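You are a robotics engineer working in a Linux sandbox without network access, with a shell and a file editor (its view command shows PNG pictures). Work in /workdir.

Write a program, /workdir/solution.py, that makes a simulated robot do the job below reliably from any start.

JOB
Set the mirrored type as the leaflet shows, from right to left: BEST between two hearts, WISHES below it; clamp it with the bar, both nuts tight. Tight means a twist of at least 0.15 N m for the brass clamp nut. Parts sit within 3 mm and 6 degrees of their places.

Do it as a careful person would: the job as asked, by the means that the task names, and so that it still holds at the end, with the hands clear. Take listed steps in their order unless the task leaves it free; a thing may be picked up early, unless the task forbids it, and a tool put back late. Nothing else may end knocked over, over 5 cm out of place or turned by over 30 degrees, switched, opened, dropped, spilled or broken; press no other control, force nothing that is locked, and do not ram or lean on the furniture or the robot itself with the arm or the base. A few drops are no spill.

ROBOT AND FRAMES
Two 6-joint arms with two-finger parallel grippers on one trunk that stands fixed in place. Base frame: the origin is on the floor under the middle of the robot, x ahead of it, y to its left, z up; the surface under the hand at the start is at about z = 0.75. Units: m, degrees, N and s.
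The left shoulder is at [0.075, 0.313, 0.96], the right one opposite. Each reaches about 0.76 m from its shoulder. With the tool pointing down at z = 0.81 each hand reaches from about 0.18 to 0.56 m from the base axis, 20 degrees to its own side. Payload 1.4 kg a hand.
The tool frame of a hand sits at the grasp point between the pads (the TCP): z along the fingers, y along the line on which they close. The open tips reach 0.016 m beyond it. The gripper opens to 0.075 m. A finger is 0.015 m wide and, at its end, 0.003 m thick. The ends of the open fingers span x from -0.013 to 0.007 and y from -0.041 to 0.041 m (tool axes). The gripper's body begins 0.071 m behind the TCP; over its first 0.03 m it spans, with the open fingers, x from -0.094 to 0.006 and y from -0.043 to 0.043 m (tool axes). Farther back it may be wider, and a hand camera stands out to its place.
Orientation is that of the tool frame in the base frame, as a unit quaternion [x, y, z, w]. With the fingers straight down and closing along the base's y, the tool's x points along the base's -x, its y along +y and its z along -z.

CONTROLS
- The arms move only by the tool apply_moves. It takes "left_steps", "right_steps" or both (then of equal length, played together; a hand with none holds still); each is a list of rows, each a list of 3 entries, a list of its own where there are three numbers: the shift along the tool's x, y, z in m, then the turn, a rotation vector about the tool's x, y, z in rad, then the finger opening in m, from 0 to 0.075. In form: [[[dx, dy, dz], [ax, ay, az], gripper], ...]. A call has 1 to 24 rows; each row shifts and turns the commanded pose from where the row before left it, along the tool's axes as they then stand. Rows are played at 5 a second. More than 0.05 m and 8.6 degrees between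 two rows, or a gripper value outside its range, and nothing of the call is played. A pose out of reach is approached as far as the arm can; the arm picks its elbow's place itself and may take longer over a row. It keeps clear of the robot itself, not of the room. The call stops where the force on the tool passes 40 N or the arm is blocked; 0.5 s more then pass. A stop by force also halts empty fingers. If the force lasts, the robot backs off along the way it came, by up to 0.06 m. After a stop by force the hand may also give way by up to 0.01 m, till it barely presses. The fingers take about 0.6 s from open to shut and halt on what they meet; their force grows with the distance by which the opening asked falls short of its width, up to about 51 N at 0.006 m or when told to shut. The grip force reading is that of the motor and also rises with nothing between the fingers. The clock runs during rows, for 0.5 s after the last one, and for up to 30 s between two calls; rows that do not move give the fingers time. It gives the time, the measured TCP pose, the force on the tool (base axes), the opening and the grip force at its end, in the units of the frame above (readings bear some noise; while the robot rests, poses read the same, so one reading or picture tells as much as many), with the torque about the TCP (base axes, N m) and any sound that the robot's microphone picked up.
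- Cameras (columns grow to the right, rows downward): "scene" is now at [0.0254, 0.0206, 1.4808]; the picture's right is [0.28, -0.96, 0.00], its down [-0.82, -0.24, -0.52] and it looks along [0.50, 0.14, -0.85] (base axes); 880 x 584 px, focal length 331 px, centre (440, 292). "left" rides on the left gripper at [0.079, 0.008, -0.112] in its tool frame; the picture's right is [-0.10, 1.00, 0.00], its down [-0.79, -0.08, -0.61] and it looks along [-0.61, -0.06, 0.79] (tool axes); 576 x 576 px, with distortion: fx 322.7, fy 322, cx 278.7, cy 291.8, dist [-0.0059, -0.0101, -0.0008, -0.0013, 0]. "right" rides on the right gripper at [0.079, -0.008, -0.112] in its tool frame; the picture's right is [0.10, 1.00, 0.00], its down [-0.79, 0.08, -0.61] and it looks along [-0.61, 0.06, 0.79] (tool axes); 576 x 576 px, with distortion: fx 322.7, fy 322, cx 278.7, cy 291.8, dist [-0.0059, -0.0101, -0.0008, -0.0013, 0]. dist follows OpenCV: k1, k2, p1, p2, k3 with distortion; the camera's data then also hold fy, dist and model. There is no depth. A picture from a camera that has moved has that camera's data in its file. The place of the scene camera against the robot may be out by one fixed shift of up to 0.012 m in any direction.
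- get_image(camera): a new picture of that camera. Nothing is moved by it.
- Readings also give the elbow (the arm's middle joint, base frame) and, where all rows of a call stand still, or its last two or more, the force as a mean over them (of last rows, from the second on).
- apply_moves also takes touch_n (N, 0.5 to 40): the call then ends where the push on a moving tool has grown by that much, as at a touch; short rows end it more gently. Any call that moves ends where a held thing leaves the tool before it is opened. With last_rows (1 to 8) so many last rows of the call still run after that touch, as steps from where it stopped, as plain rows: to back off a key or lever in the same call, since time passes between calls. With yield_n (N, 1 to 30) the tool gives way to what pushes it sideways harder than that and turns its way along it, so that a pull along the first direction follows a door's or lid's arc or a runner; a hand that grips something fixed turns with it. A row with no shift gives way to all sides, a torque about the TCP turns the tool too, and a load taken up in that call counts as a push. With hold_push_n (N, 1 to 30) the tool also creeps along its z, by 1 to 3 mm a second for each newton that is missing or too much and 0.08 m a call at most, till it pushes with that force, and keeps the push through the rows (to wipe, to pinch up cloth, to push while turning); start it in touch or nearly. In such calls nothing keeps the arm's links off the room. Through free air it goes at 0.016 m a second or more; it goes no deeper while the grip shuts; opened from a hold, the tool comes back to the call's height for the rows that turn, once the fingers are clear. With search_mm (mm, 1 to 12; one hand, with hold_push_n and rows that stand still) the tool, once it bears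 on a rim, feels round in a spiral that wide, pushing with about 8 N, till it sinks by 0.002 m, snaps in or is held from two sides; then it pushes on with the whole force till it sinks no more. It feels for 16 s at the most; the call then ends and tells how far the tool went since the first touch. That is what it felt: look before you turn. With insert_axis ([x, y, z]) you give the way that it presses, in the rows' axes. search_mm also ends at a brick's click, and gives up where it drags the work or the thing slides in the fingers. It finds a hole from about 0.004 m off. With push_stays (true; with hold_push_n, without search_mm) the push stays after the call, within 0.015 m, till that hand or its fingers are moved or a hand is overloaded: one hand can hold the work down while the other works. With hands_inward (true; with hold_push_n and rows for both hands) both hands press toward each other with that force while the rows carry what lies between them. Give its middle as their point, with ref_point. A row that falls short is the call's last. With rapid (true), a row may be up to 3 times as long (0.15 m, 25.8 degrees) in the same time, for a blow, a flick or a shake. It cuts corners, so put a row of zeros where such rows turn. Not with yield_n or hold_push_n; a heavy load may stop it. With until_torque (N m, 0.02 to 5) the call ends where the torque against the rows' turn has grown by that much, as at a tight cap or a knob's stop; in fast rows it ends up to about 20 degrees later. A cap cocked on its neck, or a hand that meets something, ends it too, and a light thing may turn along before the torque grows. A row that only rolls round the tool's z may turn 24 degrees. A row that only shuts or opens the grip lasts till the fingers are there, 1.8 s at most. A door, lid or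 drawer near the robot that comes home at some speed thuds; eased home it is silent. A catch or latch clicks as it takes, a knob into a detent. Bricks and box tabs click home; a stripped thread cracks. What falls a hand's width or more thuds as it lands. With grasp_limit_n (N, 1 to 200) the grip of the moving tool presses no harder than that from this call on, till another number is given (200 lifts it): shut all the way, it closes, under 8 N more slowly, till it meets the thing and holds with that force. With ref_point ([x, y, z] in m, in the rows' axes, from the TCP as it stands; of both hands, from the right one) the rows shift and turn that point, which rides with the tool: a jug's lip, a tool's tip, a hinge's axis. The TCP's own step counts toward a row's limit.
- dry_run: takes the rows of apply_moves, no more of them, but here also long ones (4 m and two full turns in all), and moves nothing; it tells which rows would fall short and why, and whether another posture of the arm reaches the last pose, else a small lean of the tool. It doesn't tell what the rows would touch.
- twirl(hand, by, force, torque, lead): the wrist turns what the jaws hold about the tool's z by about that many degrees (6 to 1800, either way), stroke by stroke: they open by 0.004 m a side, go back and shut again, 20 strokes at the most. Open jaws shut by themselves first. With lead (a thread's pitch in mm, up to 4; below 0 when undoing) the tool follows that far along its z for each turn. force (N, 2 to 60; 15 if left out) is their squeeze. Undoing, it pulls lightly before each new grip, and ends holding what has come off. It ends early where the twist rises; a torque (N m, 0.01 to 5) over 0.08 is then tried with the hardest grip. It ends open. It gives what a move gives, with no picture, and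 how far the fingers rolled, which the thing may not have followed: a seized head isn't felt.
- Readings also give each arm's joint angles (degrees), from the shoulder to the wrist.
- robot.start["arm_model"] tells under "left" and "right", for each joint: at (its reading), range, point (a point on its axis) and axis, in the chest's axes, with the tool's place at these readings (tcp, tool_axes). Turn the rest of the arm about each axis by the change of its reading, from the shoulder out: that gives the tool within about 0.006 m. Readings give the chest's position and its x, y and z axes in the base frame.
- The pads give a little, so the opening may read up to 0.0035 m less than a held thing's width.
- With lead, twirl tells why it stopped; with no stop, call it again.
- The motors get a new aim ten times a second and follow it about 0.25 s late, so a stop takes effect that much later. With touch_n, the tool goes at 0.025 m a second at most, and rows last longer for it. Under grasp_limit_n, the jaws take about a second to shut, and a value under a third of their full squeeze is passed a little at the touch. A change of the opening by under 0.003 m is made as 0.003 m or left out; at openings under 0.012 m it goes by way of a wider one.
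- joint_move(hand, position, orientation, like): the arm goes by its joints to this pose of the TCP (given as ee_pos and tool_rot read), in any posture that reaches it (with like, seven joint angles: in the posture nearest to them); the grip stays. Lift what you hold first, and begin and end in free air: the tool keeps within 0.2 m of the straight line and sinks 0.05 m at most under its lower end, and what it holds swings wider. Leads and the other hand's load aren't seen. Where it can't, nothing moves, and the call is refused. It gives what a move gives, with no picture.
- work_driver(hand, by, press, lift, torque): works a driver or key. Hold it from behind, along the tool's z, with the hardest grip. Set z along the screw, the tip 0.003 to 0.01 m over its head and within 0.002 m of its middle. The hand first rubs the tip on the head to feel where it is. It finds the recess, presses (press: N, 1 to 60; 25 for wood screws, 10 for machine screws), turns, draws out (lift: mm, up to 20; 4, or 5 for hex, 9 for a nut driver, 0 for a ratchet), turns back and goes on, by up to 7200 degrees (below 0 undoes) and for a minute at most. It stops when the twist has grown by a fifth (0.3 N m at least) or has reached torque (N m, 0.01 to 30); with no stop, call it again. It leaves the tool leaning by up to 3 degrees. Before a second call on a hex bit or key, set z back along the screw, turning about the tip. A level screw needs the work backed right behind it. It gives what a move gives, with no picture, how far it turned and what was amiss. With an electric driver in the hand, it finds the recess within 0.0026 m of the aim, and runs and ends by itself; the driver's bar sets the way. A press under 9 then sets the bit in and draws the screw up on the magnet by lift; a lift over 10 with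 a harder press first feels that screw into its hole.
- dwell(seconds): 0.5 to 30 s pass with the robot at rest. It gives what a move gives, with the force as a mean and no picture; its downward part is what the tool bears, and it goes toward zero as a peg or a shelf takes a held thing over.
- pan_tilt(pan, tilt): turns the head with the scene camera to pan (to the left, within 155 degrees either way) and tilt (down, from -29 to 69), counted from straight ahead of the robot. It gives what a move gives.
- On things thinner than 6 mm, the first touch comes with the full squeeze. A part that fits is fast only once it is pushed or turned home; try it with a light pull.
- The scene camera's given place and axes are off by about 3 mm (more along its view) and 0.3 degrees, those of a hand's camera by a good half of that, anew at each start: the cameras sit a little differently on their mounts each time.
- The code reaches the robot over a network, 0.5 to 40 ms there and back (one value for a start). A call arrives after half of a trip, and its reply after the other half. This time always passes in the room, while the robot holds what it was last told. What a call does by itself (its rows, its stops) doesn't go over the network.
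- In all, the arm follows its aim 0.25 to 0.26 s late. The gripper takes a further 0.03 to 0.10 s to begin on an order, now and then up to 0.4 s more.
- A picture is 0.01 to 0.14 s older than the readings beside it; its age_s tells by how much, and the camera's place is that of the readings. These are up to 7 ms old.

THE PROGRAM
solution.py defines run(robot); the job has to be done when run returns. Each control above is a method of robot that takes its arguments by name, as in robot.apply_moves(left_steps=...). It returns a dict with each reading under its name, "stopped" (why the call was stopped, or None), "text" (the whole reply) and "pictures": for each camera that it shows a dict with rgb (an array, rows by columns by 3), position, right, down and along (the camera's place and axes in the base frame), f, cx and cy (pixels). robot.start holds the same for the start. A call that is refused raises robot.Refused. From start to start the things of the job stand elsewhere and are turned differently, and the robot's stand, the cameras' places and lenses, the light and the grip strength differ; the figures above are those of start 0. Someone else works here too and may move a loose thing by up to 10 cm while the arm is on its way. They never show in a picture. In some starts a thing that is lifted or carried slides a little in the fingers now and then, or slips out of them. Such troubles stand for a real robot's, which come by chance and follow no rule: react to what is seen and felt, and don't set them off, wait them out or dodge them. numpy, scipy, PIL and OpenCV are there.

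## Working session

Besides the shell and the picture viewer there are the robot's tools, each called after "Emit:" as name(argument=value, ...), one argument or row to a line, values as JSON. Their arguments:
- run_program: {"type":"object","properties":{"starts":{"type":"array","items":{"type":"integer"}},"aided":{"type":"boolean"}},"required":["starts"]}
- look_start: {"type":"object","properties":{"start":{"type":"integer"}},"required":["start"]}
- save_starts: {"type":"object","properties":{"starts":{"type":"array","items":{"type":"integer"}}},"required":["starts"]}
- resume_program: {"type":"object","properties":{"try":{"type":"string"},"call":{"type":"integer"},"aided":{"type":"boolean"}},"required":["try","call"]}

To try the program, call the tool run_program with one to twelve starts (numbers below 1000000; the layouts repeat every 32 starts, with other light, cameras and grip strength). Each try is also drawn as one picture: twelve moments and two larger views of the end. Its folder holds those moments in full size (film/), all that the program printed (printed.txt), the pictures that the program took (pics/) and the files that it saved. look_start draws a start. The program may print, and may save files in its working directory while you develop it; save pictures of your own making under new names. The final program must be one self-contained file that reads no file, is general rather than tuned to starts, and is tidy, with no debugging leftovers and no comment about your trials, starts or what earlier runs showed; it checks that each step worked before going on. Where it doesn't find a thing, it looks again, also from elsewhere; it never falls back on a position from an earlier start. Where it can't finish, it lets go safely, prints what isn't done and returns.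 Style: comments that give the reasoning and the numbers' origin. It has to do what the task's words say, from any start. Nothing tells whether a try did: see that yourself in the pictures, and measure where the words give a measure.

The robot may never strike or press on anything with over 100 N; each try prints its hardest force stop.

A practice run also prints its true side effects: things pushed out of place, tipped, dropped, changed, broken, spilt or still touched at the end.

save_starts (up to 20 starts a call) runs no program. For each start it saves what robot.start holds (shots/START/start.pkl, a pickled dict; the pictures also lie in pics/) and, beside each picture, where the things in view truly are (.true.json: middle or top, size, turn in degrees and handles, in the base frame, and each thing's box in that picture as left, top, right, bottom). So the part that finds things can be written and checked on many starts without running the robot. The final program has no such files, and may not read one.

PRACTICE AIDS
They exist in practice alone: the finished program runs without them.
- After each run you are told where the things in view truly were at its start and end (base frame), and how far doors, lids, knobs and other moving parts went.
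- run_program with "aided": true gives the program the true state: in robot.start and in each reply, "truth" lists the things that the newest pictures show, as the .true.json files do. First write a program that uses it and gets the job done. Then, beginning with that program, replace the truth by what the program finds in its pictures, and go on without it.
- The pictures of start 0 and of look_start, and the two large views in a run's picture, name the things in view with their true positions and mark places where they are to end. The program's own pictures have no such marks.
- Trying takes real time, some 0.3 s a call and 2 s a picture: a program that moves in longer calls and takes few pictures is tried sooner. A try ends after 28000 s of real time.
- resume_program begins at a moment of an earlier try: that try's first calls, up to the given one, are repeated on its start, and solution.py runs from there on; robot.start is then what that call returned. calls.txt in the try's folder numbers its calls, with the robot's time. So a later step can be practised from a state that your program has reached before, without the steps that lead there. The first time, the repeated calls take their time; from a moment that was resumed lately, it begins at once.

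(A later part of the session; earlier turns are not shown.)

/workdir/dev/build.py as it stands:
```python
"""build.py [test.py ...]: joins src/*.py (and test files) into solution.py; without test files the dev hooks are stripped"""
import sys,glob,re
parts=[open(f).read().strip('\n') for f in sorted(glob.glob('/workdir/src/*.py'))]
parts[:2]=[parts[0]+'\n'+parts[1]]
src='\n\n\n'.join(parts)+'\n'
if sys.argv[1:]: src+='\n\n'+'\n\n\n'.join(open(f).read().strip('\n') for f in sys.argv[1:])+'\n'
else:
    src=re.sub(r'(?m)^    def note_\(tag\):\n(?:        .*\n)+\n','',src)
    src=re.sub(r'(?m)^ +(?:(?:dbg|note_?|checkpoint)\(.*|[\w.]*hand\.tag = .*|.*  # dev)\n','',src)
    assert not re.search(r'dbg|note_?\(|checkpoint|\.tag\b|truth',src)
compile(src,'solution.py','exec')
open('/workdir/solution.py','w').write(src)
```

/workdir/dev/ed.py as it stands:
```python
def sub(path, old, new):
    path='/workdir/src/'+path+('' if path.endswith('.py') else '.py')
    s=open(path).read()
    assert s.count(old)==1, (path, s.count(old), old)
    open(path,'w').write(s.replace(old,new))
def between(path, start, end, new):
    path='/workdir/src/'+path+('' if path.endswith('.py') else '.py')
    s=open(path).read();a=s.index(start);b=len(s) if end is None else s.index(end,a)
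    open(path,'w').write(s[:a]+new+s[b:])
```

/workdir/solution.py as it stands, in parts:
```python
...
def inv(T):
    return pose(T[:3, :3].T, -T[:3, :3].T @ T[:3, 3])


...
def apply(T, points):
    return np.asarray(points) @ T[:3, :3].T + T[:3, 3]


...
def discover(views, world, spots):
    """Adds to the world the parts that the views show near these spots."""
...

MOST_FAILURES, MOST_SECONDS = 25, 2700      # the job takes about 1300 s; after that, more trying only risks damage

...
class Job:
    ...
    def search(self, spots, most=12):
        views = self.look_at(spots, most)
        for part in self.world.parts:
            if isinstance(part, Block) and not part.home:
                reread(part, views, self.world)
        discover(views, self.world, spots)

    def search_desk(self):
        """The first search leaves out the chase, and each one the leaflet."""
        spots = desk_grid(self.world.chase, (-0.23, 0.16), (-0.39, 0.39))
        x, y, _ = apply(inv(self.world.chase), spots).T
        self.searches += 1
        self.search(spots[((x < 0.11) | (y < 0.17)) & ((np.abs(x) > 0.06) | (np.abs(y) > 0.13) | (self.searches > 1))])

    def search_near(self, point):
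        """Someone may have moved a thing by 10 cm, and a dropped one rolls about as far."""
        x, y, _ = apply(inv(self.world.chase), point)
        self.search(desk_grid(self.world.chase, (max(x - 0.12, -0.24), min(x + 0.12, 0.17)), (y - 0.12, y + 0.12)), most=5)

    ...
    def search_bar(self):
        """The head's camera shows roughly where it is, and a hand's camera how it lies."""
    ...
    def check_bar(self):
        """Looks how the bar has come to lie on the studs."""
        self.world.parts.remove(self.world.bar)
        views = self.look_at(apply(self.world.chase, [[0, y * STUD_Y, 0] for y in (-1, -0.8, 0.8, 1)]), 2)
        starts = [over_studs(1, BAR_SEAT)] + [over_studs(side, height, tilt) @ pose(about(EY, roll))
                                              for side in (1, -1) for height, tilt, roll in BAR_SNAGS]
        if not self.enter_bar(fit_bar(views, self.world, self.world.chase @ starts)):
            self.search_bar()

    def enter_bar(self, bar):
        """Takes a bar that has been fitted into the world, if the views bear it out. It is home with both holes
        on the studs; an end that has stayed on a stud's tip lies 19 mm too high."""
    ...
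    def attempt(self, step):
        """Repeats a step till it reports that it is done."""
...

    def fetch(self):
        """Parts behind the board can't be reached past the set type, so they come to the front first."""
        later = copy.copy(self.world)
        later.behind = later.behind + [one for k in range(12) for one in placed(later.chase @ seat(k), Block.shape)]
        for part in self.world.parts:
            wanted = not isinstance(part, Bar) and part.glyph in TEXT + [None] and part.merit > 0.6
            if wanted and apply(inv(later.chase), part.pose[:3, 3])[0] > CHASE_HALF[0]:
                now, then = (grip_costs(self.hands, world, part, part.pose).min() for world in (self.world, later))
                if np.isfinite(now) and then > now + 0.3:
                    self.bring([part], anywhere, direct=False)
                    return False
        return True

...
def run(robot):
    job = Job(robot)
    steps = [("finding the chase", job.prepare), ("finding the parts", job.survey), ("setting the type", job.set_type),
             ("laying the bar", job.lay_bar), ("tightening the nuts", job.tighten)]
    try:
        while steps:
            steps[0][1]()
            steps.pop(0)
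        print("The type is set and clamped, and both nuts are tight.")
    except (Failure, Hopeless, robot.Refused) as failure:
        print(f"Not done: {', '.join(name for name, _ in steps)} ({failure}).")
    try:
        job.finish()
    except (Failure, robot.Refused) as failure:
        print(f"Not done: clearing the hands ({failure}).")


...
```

View /workdir/runs/044_start146/film.png

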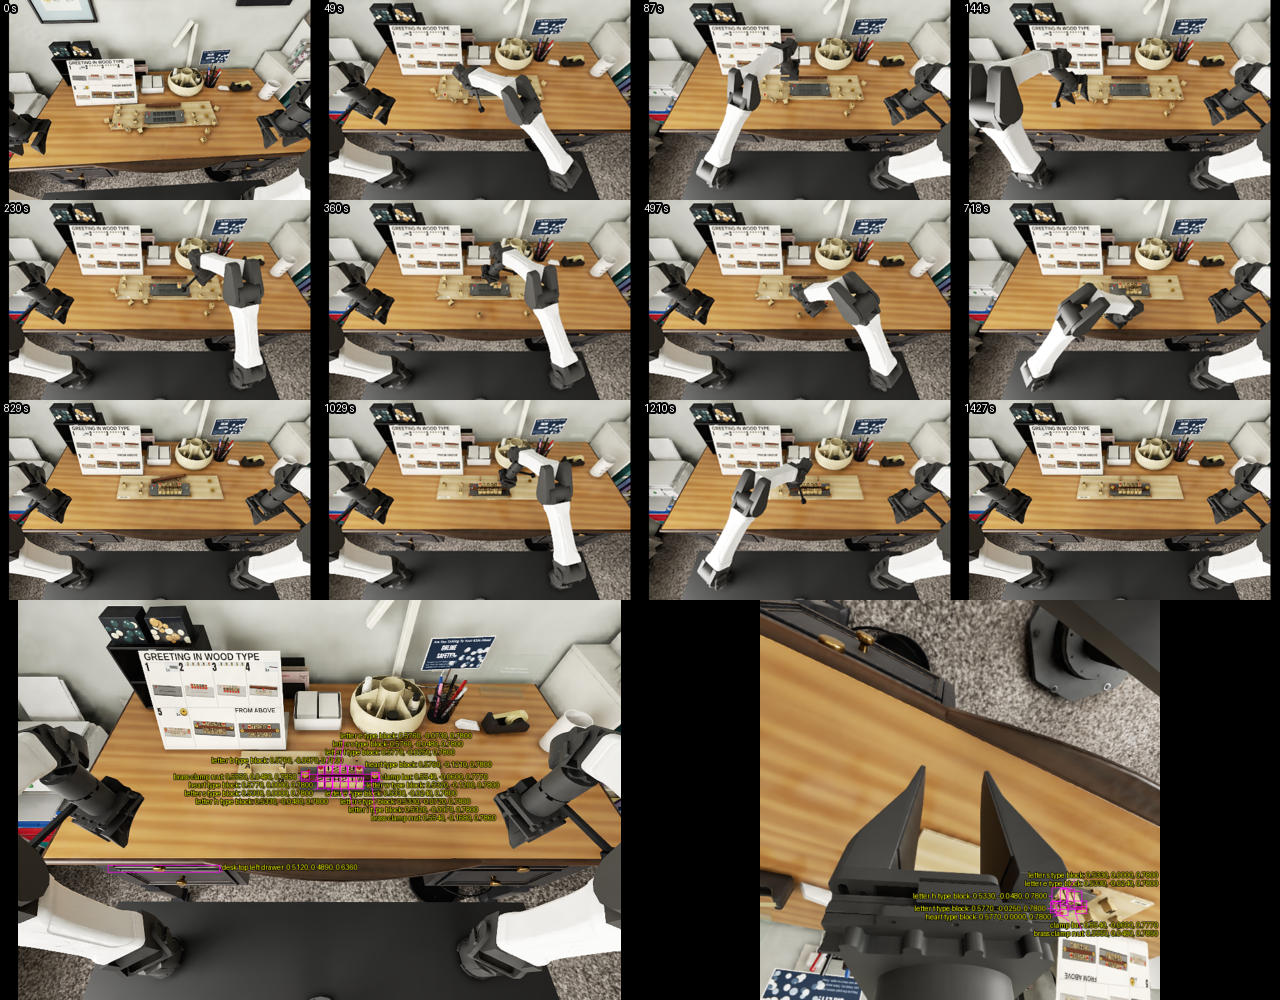

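```bash
cd /workdir && python3 dev/build.py && python3 dev/lint.py && sed -n 60,490p solution.py
```

```text
undefined set()
unused {'_', 'run'} set()
long [] 2740


def unit(v):
    return v / (np.linalg.norm(v, axis=-1, keepdims=True) + 1e-12)


def distance(a, b):
    """Between two poses' origins."""
    return float(np.linalg.norm(a[:3, 3] - b[:3, 3]))


def angle(a, b):
    """Between two poses' orientations, in degrees."""
    return float(np.degrees(np.arccos(np.clip((np.trace(a[:3, :3].T @ b[:3, :3]) - 1) / 2, -1, 1))))


def heading(v):
    return float(np.degrees(np.arctan2(v[1], v[0])))


def tool_down(yaw, pitch=0.0, roll=0.0):
    """Fingers down and the camera on the robot's side, then turned by yaw about the vertical.
    pitch turns about the closing line (above 0 the camera comes down), roll tips that line."""
    return about(EZ, yaw) @ about(EX, roll) @ about(EY, -pitch) @ np.diag([-1.0, 1.0, -1.0])


# ---------------------------------------------------------------- the arm
# Link lengths and ranges are those of robot.start["arm_model"]. The joints are counted so that
# both arms share one formula: 1 and 6 about +z, 2 to 4 about +y, 5 about +x.

ARM_BASE = {"left": np.array([0.06, 0.3, 0.96]), "right": np.array([0.06, -0.3, 0.96])}
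SHOULDER_OUT, UPPER_ARM, FOREARM, WRIST_LINK = 0.02, 0.264, np.array([0.245, 0.06]), 0.074
WRIST_IN_TOOL = np.array([-0.044, 0.0, -0.1663])
JOINT_LOW = np.radians([-145, -88, 2, -88, -88, -118])
JOINT_HIGH = np.radians([145, 118, 156, 88, 88, 118])      # the elbow less, as the hand would meet the arm
JOINT_AXES = np.array([EZ, EY, EY, EY, EX, EZ])
JOINT_ZERO = np.radians([0, 0, 90, 90, 0, 0])
LINKS = np.array([[0, 0, 0], [SHOULDER_OUT, 0, 0], [0, 0, UPPER_ARM], [FOREARM[0], 0, FOREARM[1]],
                  [0, 0, -WRIST_LINK], [0, 0, 0]])
FLANGE = pose(np.diag([-1.0, 1.0, -1.0]), [WRIST_IN_TOOL[0], 0.0, WRIST_IN_TOOL[2]])


def joint_frames(hand, q):
    T = pose(pos=ARM_BASE[hand])
    frames = []
    for link, axis, turn in zip(LINKS, JOINT_AXES, q - JOINT_ZERO):
        T = T @ pose(rotation(axis * turn), link)
        frames.append(T)
    return frames


def forward(hand, q):
    return joint_frames(hand, q)[-1] @ FLANGE


def inverse(hand, T):
    """Joint angles (elbow up) for tool poses of shape (..., 4, 4), and the room that is left in
    degrees to the nearest joint's end or to the stretched arm; below 0 is out of reach."""
    R = T[..., :3, :3]
    wrist = T[..., :3, 3] + R @ WRIST_IN_TOOL - ARM_BASE[hand]
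    q1 = np.arctan2(wrist[..., 1], wrist[..., 0])
    out = np.stack([np.cos(q1), np.sin(q1), 0 * q1], -1)
    side = np.stack([-np.sin(q1), np.cos(q1), 0 * q1], -1)
    z = R[..., 2]
    q5 = np.arcsin(np.clip((z * side).sum(-1), -1, 1))
    slope = np.arctan2(-(z * out).sum(-1), -z[..., 2])
    axis5 = out * np.cos(slope)[..., None] - EZ * np.sin(slope)[..., None]
    q6 = np.arctan2(-(R[..., 1] * axis5).sum(-1), -(R[..., 0] * axis5).sum(-1))
    r = np.hypot(wrist[..., 0], wrist[..., 1]) + WRIST_LINK * np.sin(slope) - SHOULDER_OUT
    h = wrist[..., 2] + WRIST_LINK * np.cos(slope)
    fore, span = np.hypot(*FOREARM), np.hypot(r, h)
    cosine = (span ** 2 - UPPER_ARM ** 2 - fore ** 2) / (2 * UPPER_ARM * fore)
    bend = np.arccos(np.clip(cosine, -1, 0.993))      # it stays 1 mm short of being stretched
    q2 = np.arctan2(r, h) - np.arctan2(fore * np.sin(bend), UPPER_ARM + fore * np.cos(bend))
    q3 = bend + np.arctan2(FOREARM[1], FOREARM[0])
    q = np.stack([q1, q2, q3, slope + np.pi - q2 - q3, q5, q6], -1)
    room = np.degrees(np.minimum(q - JOINT_LOW, JOINT_HIGH - q).min(-1))
    # A nearly stretched arm is ill-conditioned: 1 mm of spare span counts as 1 degree of room.
    return q, np.minimum(room, (UPPER_ARM + fore - span) / MM)


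def read_pose(reply, hand):
    return pose(Rotation.from_quat(reply[hand + "_tool_rot"]).as_matrix(), reply[hand + "_ee_pos"])


def between(a, b, share):
    """The pose that lies this share of the way from a to b."""
    turn = rotvec(a[:3, :3].T @ b[:3, :3])
    return pose(a[:3, :3] @ rotation(turn * share), a[:3, 3] + share * (b[:3, 3] - a[:3, 3]))


# ---------------------------------------------------------------- solid shapes
# A box is a pose and three half sizes.

def box(low, high, unit_length=MM):
    low, high = np.array(low) * unit_length, np.array(high) * unit_length
    return pose(pos=(low + high) / 2), np.abs(high - low) / 2


def placed(T, boxes):
    return [(T @ frame, half) for frame, half in boxes]


SIGNS = np.array(list(itertools.product((-1, 1), repeat=3)))


def corners(boxes):
    return np.concatenate([apply(frame, SIGNS * half) for frame, half in boxes])


def gaps(points, boxes, limit=0.03):
    """Each point's distance from the nearest box, below 0 inside one, and no more than limit."""
    flat = points.reshape(-1, 3)
    out = np.full(len(flat), limit)
    x, y, z = np.ascontiguousarray(flat.T)
    for frame, half in boxes:
        middle, span = frame[:3, 3], np.abs(frame[:3, :3]) @ half + limit
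        near = np.flatnonzero((np.abs(y - middle[1]) < span[1]) & (z < middle[2] + span[2]))
        near = near[np.abs(x[near] - middle[0]) < span[0]]
        if len(near):
            beyond = np.abs((flat[near] - middle) @ frame[:3, :3]) - half
            gap = np.linalg.norm(np.maximum(beyond, 0), axis=1) + np.minimum(beyond.max(1), 0)
            out[near] = np.minimum(out[near], gap)
    return out.reshape(points.shape[:-1])


def in_sight(points, eye, boxes):
    """Which points an eye, or eyes of shape (n, 1, 3), see past the boxes. Points on a box's
    surface count as outside it."""
    seen = True
    for frame, half in boxes:
        start, way = apply(inv(frame), points), (eye - points) @ frame[:3, :3] + 1e-9
        a, b = (0.1 * MM - half - start) / way, (half - 0.1 * MM - start) / way
        low, high = np.minimum(a, b), np.maximum(a, b)
        enter = np.maximum(np.maximum(low[..., 0], low[..., 1]), low[..., 2])
        leave = np.minimum(np.minimum(high[..., 0], high[..., 1]), high[..., 2])
        seen = seen & ((enter > leave) | (leave < 0) | (enter > 1))
    return seen


# A finger as the other hand's camera shows it, in mm and tool axes: at each z, how far it reaches
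# back along x and how thick it is. Its front edge is straight, at x = 7.
FINGER = np.array([[-62, -90, 25], [-50, -90, 24], [-36, -70, 18], [-22, -45, 12], [-12, -34, 7],
                   [0, -21, 5], [17, -4, 2.5]])
FINGER_FRONT = 7


def finger_points(gap, side, levels):
    points = []
    for z in levels:
        back, thick = (np.interp(z, FINGER[:, 0], FINGER[:, k]) for k in (1, 2))
        for x in np.linspace(back, FINGER_FRONT, int((FINGER_FRONT - back) / (7 if z > -20 else 14)) + 2):
            points += [[x * MM, side * (gap / 2 + y * MM), z * MM] for y in (0, thick)]
    return np.array(points)


def gripper_points(gap):
    """Points on the outside of the hand, and for each the distance that it should keep."""
    fingers = np.concatenate([finger_points(gap, side, (17, 11, 4, -4, -12, -22, -36, -50)) for side in (-1, 1)])
    body = [(x, y, z) for x in np.linspace(-94, 7, 5) for y in (-45, -15, 15, 45) for z in (-55, -85)]
    wrist = [(-44 + 36 * np.cos(a), 36 * np.sin(a), z) for a in np.arange(8) * np.pi / 4 for z in (-130, -195)]
    camera = [(x, y, z) for x, z in ((92, -105), (74, -108), (104, -128), (45, -112)) for y in (-20, 0, 20)]
    points = np.concatenate([fingers, np.array(body + wrist + camera) * MM])
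    # The tips are steered by sight; farther up, an error of 2 degrees in the hand's lean adds to that.
    return points, np.minimum(1.5 * MM + 0.035 * np.linalg.norm(points - [0, 0, 0.017], axis=1), 6 * MM)


# ---------------------------------------------------------------- pictures and edge fitting

MIX = np.array([[0.4, 1, 1], [0.45, 0, -1], [0.15, -1, 0]], np.float32)   # RGB to light, warm, reddish


class View:
    """One picture with its camera's pose; pixel (0, 0) is the middle of the top left pixel."""

    def __init__(self, picture, rows=None):
        rgb = np.asarray(picture["rgb"])[:rows]
        self.focal = np.array([picture["f"], picture.get("fy", picture["f"])], float)
        self.centre = np.array([picture["cx"], picture["cy"]], float) - 0.5
        self.dist = np.asarray(picture.get("dist", np.zeros(5)), float)
        u, _, vt = np.linalg.svd(np.stack([picture["right"], picture["down"], picture["along"]], 1))
        self.camera = self.given = pose(u @ vt, picture["position"])
        self.free = np.ones(rgb.shape[:2], np.uint8)
        self.smooth = cv2.GaussianBlur(rgb.astype(np.float32), (0, 0), 0.6) + np.float32(12)
        self.edges = self.nearness = None

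    @property
    def channels(self):
        """Logarithms make steps of brightness and of colour independent of exposure and colour cast."""
        return np.log(self.smooth) @ MIX

    def pixels(self, local):
        """Of points in the camera's own frame."""
        xy = local[..., :2] / np.maximum(local[..., 2:], 0.01)
        x, y = xy[..., 0], xy[..., 1]
        k1, k2, p1, p2, _ = self.dist
        r2 = np.minimum(x * x + y * y, 2.5)
        radial = 1 + k1 * r2 + k2 * r2 * r2
        bent = np.stack([x * radial + 2 * p1 * x * y + p2 * (r2 + 2 * x * x),
                         y * radial + 2 * p2 * x * y + p1 * (r2 + 2 * y * y)], -1)
        return bent * self.focal + self.centre

    def project(self, points):
        return self.pixels(apply(inv(self.camera), points))

    def on_plane(self, px, z):
        """Where the lines of sight through these pixels meet the level plane at height z."""
        px = np.asarray(px, float)
        local = np.concatenate([(px - self.centre) / self.focal, np.ones(px.shape[:-1] + (1,))], -1)
        for _ in range(2):
            local[..., :2] += (px - self.pixels(local)) / self.focal
        rays = local @ self.camera[:3, :3].T
        return self.camera[:3, 3] + rays * ((z - self.camera[2, 3]) / np.minimum(rays[..., 2:], -0.02))

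    def sample(self, image, px):
        flat = np.asarray(px, np.float32).reshape(-1, px.shape[-2] if px.ndim > 2 else 1, 2)
        values = cv2.remap(image, flat, None, cv2.INTER_LINEAR, borderMode=cv2.BORDER_REPLICATE)
        return values.reshape(px.shape[:-1] + image.shape[2:])

    def hide(self, points, margin=3):
        """Takes what a convex thing with these corners covers, and a margin in pixels, out of use."""
        local = apply(inv(self.camera), points)
        if local[:, 2].min() > 0.02:
            hull = cv2.convexHull(np.rint(self.pixels(local)).astype(np.int32))
            cv2.fillConvexPoly(self.free, hull, 0)
            if margin:
                cv2.polylines(self.free, [hull], True, 0, 2 * margin)

    def without(self, boxes, margin=3):
        """A copy in which these boxes are out of use."""
        view = copy.copy(self)
        view.free = self.free.copy()
        for one in boxes:
            view.hide(corners([one]), margin)
        return view

    def sees(self, px, border=4):
        """Which pixels lie in the picture and are in use."""
        h, w = self.free.shape
        x, y = np.rint(px[..., 0]).astype(int), np.rint(px[..., 1]).astype(int)
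        inside = (x >= border) & (x < w - border) & (y >= border) & (y < h - border)
        return inside & (self.free[np.clip(y, 0, h - 1), np.clip(x, 0, w - 1)] > 0)


# An edge point is a row: place (3), tangent (3), kind. Seen from outside a face whose outline runs
# anticlockwise, the kind tells what lies inside the outline.
ANY, DARKER, LIGHTER, GREYER, REDDER = range(5)


def edge_points(outline, kind, step, closed=True, trim=0.0):
    outline = np.asarray(outline, float)
    out = []
    for a, b in zip(outline, np.roll(outline, -1, 0) if closed else outline[1:]):
        length = np.linalg.norm(b - a)
        count = max(1, int(round((length - 2 * trim) / step)))
        along = (trim + (np.arange(count) + 0.5) / count * (length - 2 * trim)) / length
        out.append(np.column_stack([a + along[:, None] * (b - a),
                                    np.tile(np.append((b - a) / length, kind), (count, 1))]))
    return np.concatenate(out)


def rectangle(half_x, half_y, z, x=0.0, y=0.0):
    return np.array([[x + half_x, y + half_y, z], [x - half_x, y + half_y, z],
                     [x - half_x, y - half_y, z], [x + half_x, y - half_y, z]])


def edge_pixels(view, local_pose, edges):
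    """Camera-frame points, their pixels, and the picture's normals that point into the outline."""
    local = apply(local_pose, edges[:, :3])
    px = view.pixels(local)
    tangent = unit(view.pixels(local + 0.2 * MM * edges[:, 3:6] @ local_pose[:3, :3].T) - px)
    return local, px, np.stack([tangent[:, 1], -tangent[:, 0]], 1)


def edge_strength(steps, kind):
    """How well steps of (light, warm, reddish), taken inward, fit each kind of edge."""
    light, warm, reddish = steps[..., 0], steps[..., 1], steps[..., 2]
    return np.select([kind == DARKER, kind == LIGHTER, kind == GREYER, kind == REDDER],
                     [-light, light, -0.5 * warm - 0.5 * light, reddish],
                     np.sqrt(light ** 2 + 0.7 * warm ** 2))


def find_edges(view, px, normal, kind, radius):
    """The offset along each normal of the best edge within radius pixels, and its strength."""
    offsets = np.arange(-radius - 1.0, radius + 1.01, 0.5)
    side = np.stack([-normal[:, 1], normal[:, 0]], 1)
    line = px[:, None] + offsets[:, None] * normal[:, None]
    profile = sum(view.sample(view.smooth, line + k * side[:, None]) for k in (-1, 0, 1))
    # A ratio to the mean, as the logarithm would draw a blurred edge toward its dark side.
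    profile = (profile / profile.mean(1, keepdims=True)) @ MIX
    strength = edge_strength(profile[:, 2:] - profile[:, :-2], kind[:, None])
    offsets = offsets[1:-1]
    inner = strength[:, 1:-1]
    peaks = (inner >= strength[:, :-2]) & (inner >= strength[:, 2:]) & (inner > 0)
    # Beyond about 0.04 a pixel an edge is certain; of two certain ones the nearer is meant.
    merit = peaks * inner / (np.abs(inner) + 0.04) * np.exp(-0.5 * (offsets[1:-1] / radius) ** 2)
    best, rows = merit.argmax(1) + 1, np.arange(len(px))
    before, top, after = (strength[rows, best + k] for k in (-1, 0, 1))
    fraction = np.clip(0.5 * (before - after) / np.minimum(before - 2 * top + after, -1e-6), -0.5, 0.5)
    return offsets[best] + 0.5 * fraction, np.where(merit.max(1) > 0, top, 0.0)


def fit_pose(views, edges_for, start, sigma, radii, prior=None, axes=np.eye(3), weak=0.012):
    """Fits a model's pose to the edges in the views, with a shrinking search radius.

    edges_for gives the model's visible edge points for a camera at a place in the model's frame.
    sigma is how far the pose may leave the prior: metres along, radians about these axes of the model.
    Returns the pose, the share of the visible points that lie on an edge, and their number."""
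    T, prior = start.copy(), start if prior is None else prior
    axes = np.kron(np.eye(2), axes)
    stiffness = axes / np.asarray(sigma, float) ** 2 @ axes.T
    share, count = 0.0, 0
    for radius in radii:
        found = []
        for view in views:
            local_pose = inv(view.camera) @ T
            edges = edges_for(inv(local_pose)[:3, 3])
            local, px, normal = edge_pixels(view, local_pose, edges)
            keep = view.sees(px) & (local[:, 2] > 0.03)
            if keep.any():
                offset, strength = find_edges(view, px[keep], normal[keep], edges[keep, 6], radius)
                found.append((view, edges[keep, :3], px[keep] + offset[:, None] * normal[keep], normal[keep],
                              np.clip(strength / weak - 1.0, 0.0, 1.0)))
        count = sum(len(f[1]) for f in found)
        if count < 8:
            return T, 0.0, count
        for scale in (0.6 * radius, 0.4 * radius, 0.3 * radius):
            off = inv(prior) @ T
            normal_matrix = stiffness
            gradient = -stiffness @ np.concatenate([off[:3, 3], cv2.Rodrigues(off[:3, :3])[0].ravel()])
            good = 0.0
            for view, points, target, normal, trust in found:
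                local_pose = inv(view.camera) @ T
                local = apply(local_pose, points)
                miss = ((target - view.pixels(local)) * normal).sum(1)
                pull = normal * view.focal / local[:, 2:]
                pull = np.column_stack([pull, -(pull * local[:, :2]).sum(1) / local[:, 2]]) @ local_pose[:3, :3]
                jacobian = np.column_stack([pull, np.cross(points, pull)])
                weight = trust / (1 + (miss / max(scale, 0.6)) ** 2) ** 2 / max(scale, 1.0) ** 2
                normal_matrix = normal_matrix + (jacobian.T * weight) @ jacobian
                gradient = gradient + (jacobian.T * weight) @ miss
                good += (trust * (np.abs(miss) < 1.0)).sum()
            step = np.linalg.solve(normal_matrix, gradient)
            T = T @ pose(rotation(step[3:]), step[:3])
            share = good / count
    return T, share, count


def loose(mm, degrees):
    """The sigma of fit_pose; each argument is one number or three."""
    return np.concatenate([np.broadcast_to(mm, 3) * MM, np.radians(np.broadcast_to(degrees, 3))])


def edge_maps(view, kinds, spread):
    """For each kind, 16 maps of how well each pixel's neighbourhood fits an edge of that direction."""
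    gx, gy = (cv2.Sobel(view.channels, cv2.CV_32F, *d, scale=0.125) for d in ((1, 0), (0, 1)))
    kernel = np.ones((2 * spread + 1,) * 2, np.uint8)
    maps = {}
    for kind in kinds:
        size = np.hypot(edge_strength(gx, np.array(kind)), edge_strength(gy, np.array(kind)))
        maps[kind] = []
        for k in range(8 if kind == ANY else 16):
            turn = k * np.pi / 8
            across = edge_strength(gx * np.float32(np.cos(turn)) + gy * np.float32(np.sin(turn)), np.array(kind))
            fit = (np.maximum(across, 0) / (size + 1e-4)) ** 4 * size ** 2 / (size ** 2 + 0.02 ** 2)
            fit = cv2.blur(cv2.dilate(fit * view.free, kernel), kernel.shape)
            maps[kind].append(np.pad(fit, PAD))
        if kind == ANY:
            maps[kind] *= 2
    return maps


PAD = 120


def shift_scores(view, maps, T, edges, reach, stride):
    """The model's fit for each shift of its picture by up to reach pixels, and those shifts."""
    _, px, normal = edge_pixels(view, inv(view.camera) @ T, edges)
    reach = reach // stride * stride
    shifts = np.arange(-reach, reach + 1, stride)
    total = np.zeros((len(shifts),) * 2, np.float32)
    bins = np.rint(np.arctan2(normal[:, 1], normal[:, 0]) / (np.pi / 8)).astype(int) % 16
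    h, w = view.free.shape
    for (x, y), k, kind in zip(np.rint(px).astype(int).tolist(), bins.tolist(), edges[:, 6].astype(int).tolist()):
        if reach - PAD <= x < w + PAD - reach and reach - PAD <= y < h + PAD - reach:
            total += maps[kind][k][y + PAD - reach:y + PAD + reach + 1:stride, x + PAD - reach:x + PAD + reach + 1:stride]
    return total / len(edges), shifts


def moved_in_picture(view, T, shift):
    """The pose, turned about the camera so that its picture shifts by so many pixels."""
    local = apply(inv(view.camera), T[:3, 3])
    wanted = local / local[2] + np.append(shift / view.focal, 0.0)
    swing = pose(rotation(np.cross(unit(local), unit(wanted))))
    return view.camera @ swing @ inv(view.camera) @ T


# ---------------------------------------------------------------- the chase
# Sizes were measured in close pictures. The chase's frame lies in the middle of its top face,
# x along the red arrow (the letters' up), y to the left.

DESK_Z, BOARD_Z, CHASE_Z, STUD_TOP_Z, TYPE_TOP_Z = 0.750, 0.759, 0.771, 0.792, 0.795
DESK_FRONT = -255 * MM
CHASE_HALF = np.array([45, 125]) * MM
POCKET_HALF = np.array([15.3, 10.35]) * MM
POCKETS = [np.array([x, (k - 2.5) * 24, 0]) * MM for x in (22, -22) for k in range(6)]
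TEXT = ["heart", "B", "E", "S", "T", "heart", "W", "I", "S", "H", "E", "S"]   # as POCKETS: from the right
STUD_Y = 108 * MM
ARROW = np.array([[19.25, 94.45, 0], [27, 94.45, 0], [27, 88.5, 0], [38, 98, 0],
                  [27, 107.5, 0], [27, 101.55, 0], [19.25, 101.55, 0]]) * MM


def chase_edges(step=4 * MM, filled=()):
    """A function that gives the chase's edge points for a camera at a given place."""
    fixed = [edge_points(ARROW, REDDER, step / 2, trim=1 * MM)]
    fixed += [edge_points(rectangle(*POCKET_HALF, 0, *place[:2]), DARKER, step, trim=2 * MM)
              for k, place in enumerate(POCKETS) if k not in filled]
    rim = rectangle(*CHASE_HALF, 0)
    sides = [(a, np.cross(unit(b - a), EZ), edge_points([a, b], GREYER, step, False, 8 * MM))
             for a, b in zip(rim, np.roll(rim, -1, 0))]

    def visible(eye):
        # A side that faces the camera is as grey as the top, so its upper edge doesn't show.
        return np.concatenate(fixed + [points for a, out, points in sides if (eye - a) @ out < 0])
    return visible


def search_picture(view, guesses, reach, coarse=chase_edges(10 * MM)):
    """The three poses, each a guess shifted by up to reach pixels, in which these edges fit best."""
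    maps = edge_maps(view, (DARKER, GREYER, REDDER), 1)
    found = []
```

```bash
cd /workdir && cat src/h_setup.py; cat dev/build.py; grep -n "dbg\|note\|truth\|checkpoint\|\.tag\|open(\|pickle\|start [0-9]\|trial \|run [0-9]" solution.py | grep -v "trial\b.*=\|refine(trial\|trials" | head -20
```

```text
# ---------------------------------------------------------------- finding the chase, calibrating

HEAD_AIMS = ((0, 58), (15, 50), (-15, 50))      # pan and tilt


def levelled(T, z):
    return pose(about(EZ, heading(T[:3, 0])), [T[0, 3], T[1, 3], z])


def find_chase(robot):
    """With the head's camera. Its error of about a centimetre only shifts the frame of all that
    follows, as the arms are then calibrated against the chase."""
    for pan, tilt in HEAD_AIMS:
        robot.pan_tilt(pan=pan, tilt=tilt)
        view = View(robot.get_image(camera="scene")["pictures"]["scene"])
        guesses = [pose(about(EZ, yaw), [x, y, CHASE_Z]) for x in np.arange(0.35, 0.66, 0.05)
                   for y in np.arange(-0.2, 0.21, 0.1) for yaw in range(-16, 17, 4)]
        fits = []
        for T in search_picture(view, guesses, 30):
            T[:3, 3] = view.on_plane(view.project(T[:3, 3]), CHASE_Z)
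            fits.append(fit_pose([view], chase_edges(), levelled(T, CHASE_Z), loose((20, 20, 5), (0.3, 0.3, 5)), (3, 2, 2)))
        T, share, _ = max(fits, key=lambda f: f[1])
        if share > 0.55:
            return levelled(T, CHASE_Z)
    raise Failure("the chase was not found")


def calibrate(hand, world, looks=8):
    """Looks at the chase from postures that differ as much as they can in every joint."""
    chase = world.chase
    options = np.array([hand.viewpoint(apply(chase, [0, along * hand.side, 0]), tool_down(*turns), away, lead)
                        for turns in itertools.product(range(-150, 151, 30), (-10, 5, 20, 35), (-25, 0, 25))
                        for away, lead, along in ((0.18, 25, 0.03), (0.23, 22, 0.0), (0.23, 32, 0.04), (0.28, 30, 0.0))])
    options = options[hand.room(options) > 8]
    spare = world.clearance(options, OPEN, limit=0.08)
    q = hand.joints(options)[0]
    q = q / q.std(0)
    novelty = 100.0 - np.linalg.norm(q - q.mean(0), axis=1)
    for _ in range(looks + 5):
        # Until the first pictures are in, the fingers may be 3 cm from where they are thought to be.
        hand.margin = 0.05 if len(hand.samples) < 2 else 0.025
        best = np.argmax(np.where(spare > hand.margin, novelty, -1))
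        novelty = np.minimum(novelty, np.linalg.norm(q - q[best], axis=1))
        hand.travel(options[best], world)
        view = hand.look()
        # Before the first fit the camera may point 6 degrees off, which is 35 pixels.
        guesses = [chase @ pose(about(EZ, turn), [0, 0, dz]) for turn in (-6, -3, 0, 3, 6) for dz in (-0.015, 0, 0.015)]
        fits = [fit_pose([view], chase_edges(), T, loose(30, 10), (8, 6, 4, 3, 2, 2))
                for T in search_picture(view, guesses, 70)]
        seen, share, count = max(fits, key=lambda f: f[1])
        if share > 0.7 and count > 150:
            hand.learn(view, seen, chase)
        if len(hand.samples) == looks:
            break
    if len(hand.samples) < 5:
        raise Failure(f"the {hand.name} camera didn't see the chase often enough")
    hand.margin = TRAVEL_MARGIN
"""build.py [test.py ...]: joins src/*.py (and test files) into solution.py; without test files the dev hooks are stripped"""
import sys,glob,re
parts=[open(f).read().strip('\n') for f in sorted(glob.glob('/workdir/src/*.py'))]
parts[:2]=[parts[0]+'\n'+parts[1]]
src='\n\n\n'.join(parts)+'\n'
if sys.argv[1:]: src+='\n\n'+'\n\n\n'.join(open(f).read().strip('\n') for f in sys.argv[1:])+'\n'
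else:
    src=re.sub(r'(?m)^    def note_\(tag\):\n(?:        .*\n)+\n','',src)
    src=re.sub(r'(?m)^ +(?:(?:dbg|note_?|checkpoint)\(.*|[\w.]*hand\.tag = .*|.*  # dev)\n','',src)
    assert not re.search(r'dbg|note_?\(|checkpoint|\.tag\b|truth',src)
compile(src,'solution.py','exec')
open('/workdir/solution.py','w').write(src)
```

```bash
cd /workdir && cat > /tmp/e3.py <<'EOF'
import sys; sys.path.insert(0,'dev')
from ed import *
sub('y_job', '''        discover(views, self.world, spots)
''', '''        if views:
            discover(views, self.world, spots)
''')
sub('y_job', '''        x, y, _ = apply(inv(self.world.chase), point)
        self.search(desk_grid''', '''        x, y = np.clip(apply(inv(self.world.chase), point)[:2], (-0.24, -0.42), (0.17, 0.42))
        self.search(desk_grid''')
sub('y_job', '''    def fetch(self):
''', '''    def look_round(self):
        if self.world.bar is None:
            self.search_bar()
        self.search_desk()
        return True

    def fetch(self):
''')
sub('y_job', '''        self.search_bar()
        self.search_desk()
        self.attempt(self.fetch)
''', '''        self.attempt(self.look_round)
        self.attempt(self.fetch)
''')
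sub('y_job', "MOST_FAILURES, MOST_SECONDS = 25, 2700      # the job takes about 1300 s; after that, more trying only risks damage",
 "MOST_FAILURES, MOST_SECONDS = 25, 2700      # twice what the job needs; beyond that, more trying only risks damage")
sub('z_run', "    except (Failure, Hopeless, robot.Refused) as failure:\n", "    except Exception as failure:      # whatever it was, the hands are still to be cleared\n")
sub('z_run', "    except (Failure, robot.Refused) as failure:\n", "    except Exception as failure:\n")
EOF
python3 /tmp/e3.py && python3 dev/build.py && python3 dev/lint.py && sed -n '/^# -* the job/,$p' solution.py | sed -n '1,12p;60,135p' && tail -18 solution.py && python3 - <<'EOF'
import random
random.seed(20)
L=list(range(32));random.shuffle(L)
N=[32*random.randrange(100,30000)+l for l in L]
for k in range(0,32,10): print(N[k:k+10],[n%32 for n in N[k:k+10]])
EOF
```

```text
undefined set()
unused {'_', 'run'} set()
long [] 2746
# ---------------------------------------------------------------- the job

MOST_FAILURES, MOST_SECONDS = 25, 2700      # twice what the job needs; beyond that, more trying only risks damage


class Hopeless(Exception):
    """Trying again wouldn't help."""


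def anywhere(part):
    """The costs of going home for a part that only has to get out of the way."""
    return np.zeros((len(HANDS),) + GRIPS[type(part)].costs.shape)
        views = self.look_at(spots, most)
        for part in self.world.parts:
            if isinstance(part, Block) and not part.home:
                reread(part, views, self.world)
        if views:
            discover(views, self.world, spots)

    def search_desk(self):
        """The first search leaves out the chase, and each one the leaflet."""
        spots = desk_grid(self.world.chase, (-0.23, 0.16), (-0.39, 0.39))
        x, y, _ = apply(inv(self.world.chase), spots).T
        self.searches += 1
        self.search(spots[((x < 0.11) | (y < 0.17)) & ((np.abs(x) > 0.06) | (np.abs(y) > 0.13) | (self.searches > 1))])

    def search_near(self, point):
        """Someone may have moved a thing by 10 cm, and a dropped one rolls about as far."""
        x, y = np.clip(apply(inv(self.world.chase), point)[:2], (-0.24, -0.42), (0.17, 0.42))
        self.search(desk_grid(self.world.chase, (max(x - 0.12, -0.24), min(x + 0.12, 0.17)), (y - 0.12, y + 0.12)), most=5)

    def loose(self, kind, glyph=None):
        """The parts that may be the wanted one: unread blocks are stood up till the letter shows.
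        Where there is none, or only a doubtful one, the desk is searched again."""
        while True:
            parts = [part for part in self.world.parts if isinstance(part, kind) and not part.home]
            sure = [part for part in parts if part.merit > 0.45]
            for some in (sure, parts)[:1 + (self.searches > 3)]:
                wanted = [part for part in some if part.glyph == glyph] or [part for part in some if part.glyph is None]
                if wanted:
                    return wanted
            if kind is Block and self.doubt_letter():
                continue
            if self.searches > 5:
                raise Hopeless(f"no {glyph or kind.__name__.lower()} was found")
            self.search_desk()

    def doubt_letter(self):
        """If a letter has been read more often than it is needed, forgets the least sure of these readings."""
        read = [part for part in self.world.parts if isinstance(part, Block) and part.glyph is not None]
        counts = collections.Counter(block.glyph for block in read)
        surplus = [block for block in read
                   if counts[block.glyph] > max(1, TEXT.count(block.glyph)) and not block.home and not block.doubted]
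        if surplus:
            block = min(surplus, key=lambda block: (block.upright, block.evidence))
            block.glyph, block.evidence, block.doubted = None, 0.0, True
        return bool(surplus)

    def search_bar(self):
        """The head's camera shows roughly where it is, and a hand's camera how it lies."""
        bars = []
        for pan, tilt in HEAD_AIMS:
            self.use(None)
            self.robot.pan_tilt(pan=pan, tilt=tilt)
            overview = View(self.robot.get_image(camera="scene")["pictures"]["scene"])
            ends = spot_bar(overview, self.world)
            # Each end may lie on the desk, on the board, on the rests or on the type.
            options = [[overview.on_plane(end, CHASE_Z + z * MM) for z in (0, -17, -8, 28)] for end in ends]
            bars.append(fit_bar(self.look_at(np.linspace(options[0][0], options[1][0], 9), 4), self.world,
                                [bar_between(a, b) for a, b in itertools.product(*options)]))
            if bars[-1].merit > 0.6:      # the board's edge alone can give up to 0.58
                break
        if not self.enter_bar(max(bars, key=lambda bar: bar.merit)):
            raise Failure("the bar was not found")

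    def check_bar(self):
        """Looks how the bar has come to lie on the studs."""
        self.world.parts.remove(self.world.bar)
        views = self.look_at(apply(self.world.chase, [[0, y * STUD_Y, 0] for y in (-1, -0.8, 0.8, 1)]), 2)
        starts = [over_studs(1, BAR_SEAT)] + [over_studs(side, height, tilt) @ pose(about(EY, roll))
                                              for side in (1, -1) for height, tilt, roll in BAR_SNAGS]
        if not self.enter_bar(fit_bar(views, self.world, self.world.chase @ starts)):
            self.search_bar()

    def enter_bar(self, bar):
        """Takes a bar that has been fitted into the world, if the views bear it out. It is home with both holes
        on the studs; an end that has stayed on a stud's tip lies 19 mm too high."""
        holes = apply(inv(self.world.chase) @ bar.pose, [NEAR_HOLE, apply(OTHER_END, NEAR_HOLE)]) / MM
            self.use(None)


def run(robot):
    job = Job(robot)
    steps = [("finding the chase", job.prepare), ("finding the parts", job.survey), ("setting the type", job.set_type),
             ("laying the bar", job.lay_bar), ("tightening the nuts", job.tighten)]
    try:
        while steps:
            steps[0][1]()
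            steps.pop(0)
        print("The type is set and clamped, and both nuts are tight.")
    except Exception as failure:      # whatever it was, the hands are still to be cleared
        print(f"Not done: {', '.join(name for name, _ in steps)} ({failure}).")
    try:
        job.finish()
    except Exception as failure:
        print(f"Not done: clearing the hands ({failure}).")
[219571, 604252, 257601, 40012, 214833, 102326, 91024, 202782, 268942, 730327] [19, 28, 1, 12, 17, 22, 16, 30, 14, 23]
[804747, 300440, 323078, 726983, 272479, 174479, 657465, 126596, 952890, 27650] [11, 24, 6, 7, 31, 15, 25, 4, 26, 2]
[283773, 743277, 248512, 904037, 885234, 233546, 604995, 252315, 61940, 16821] [29, 13, 0, 5, 18, 10, 3, 27, 20, 21]
[841064, 679369] [8, 9]
```

```bash
cd /workdir && ls && wc -l solution.py && md5sum solution.py && python3 dev/lint.py
```

```text
dev
dev.txt
pics
runs
shots
solution.py
src
start0
2745 solution.py
a080940aaa44d449709b1029a1e79a2a  solution.py
undefined set()
unused {'run', '_'} set()
long [] 2746
```

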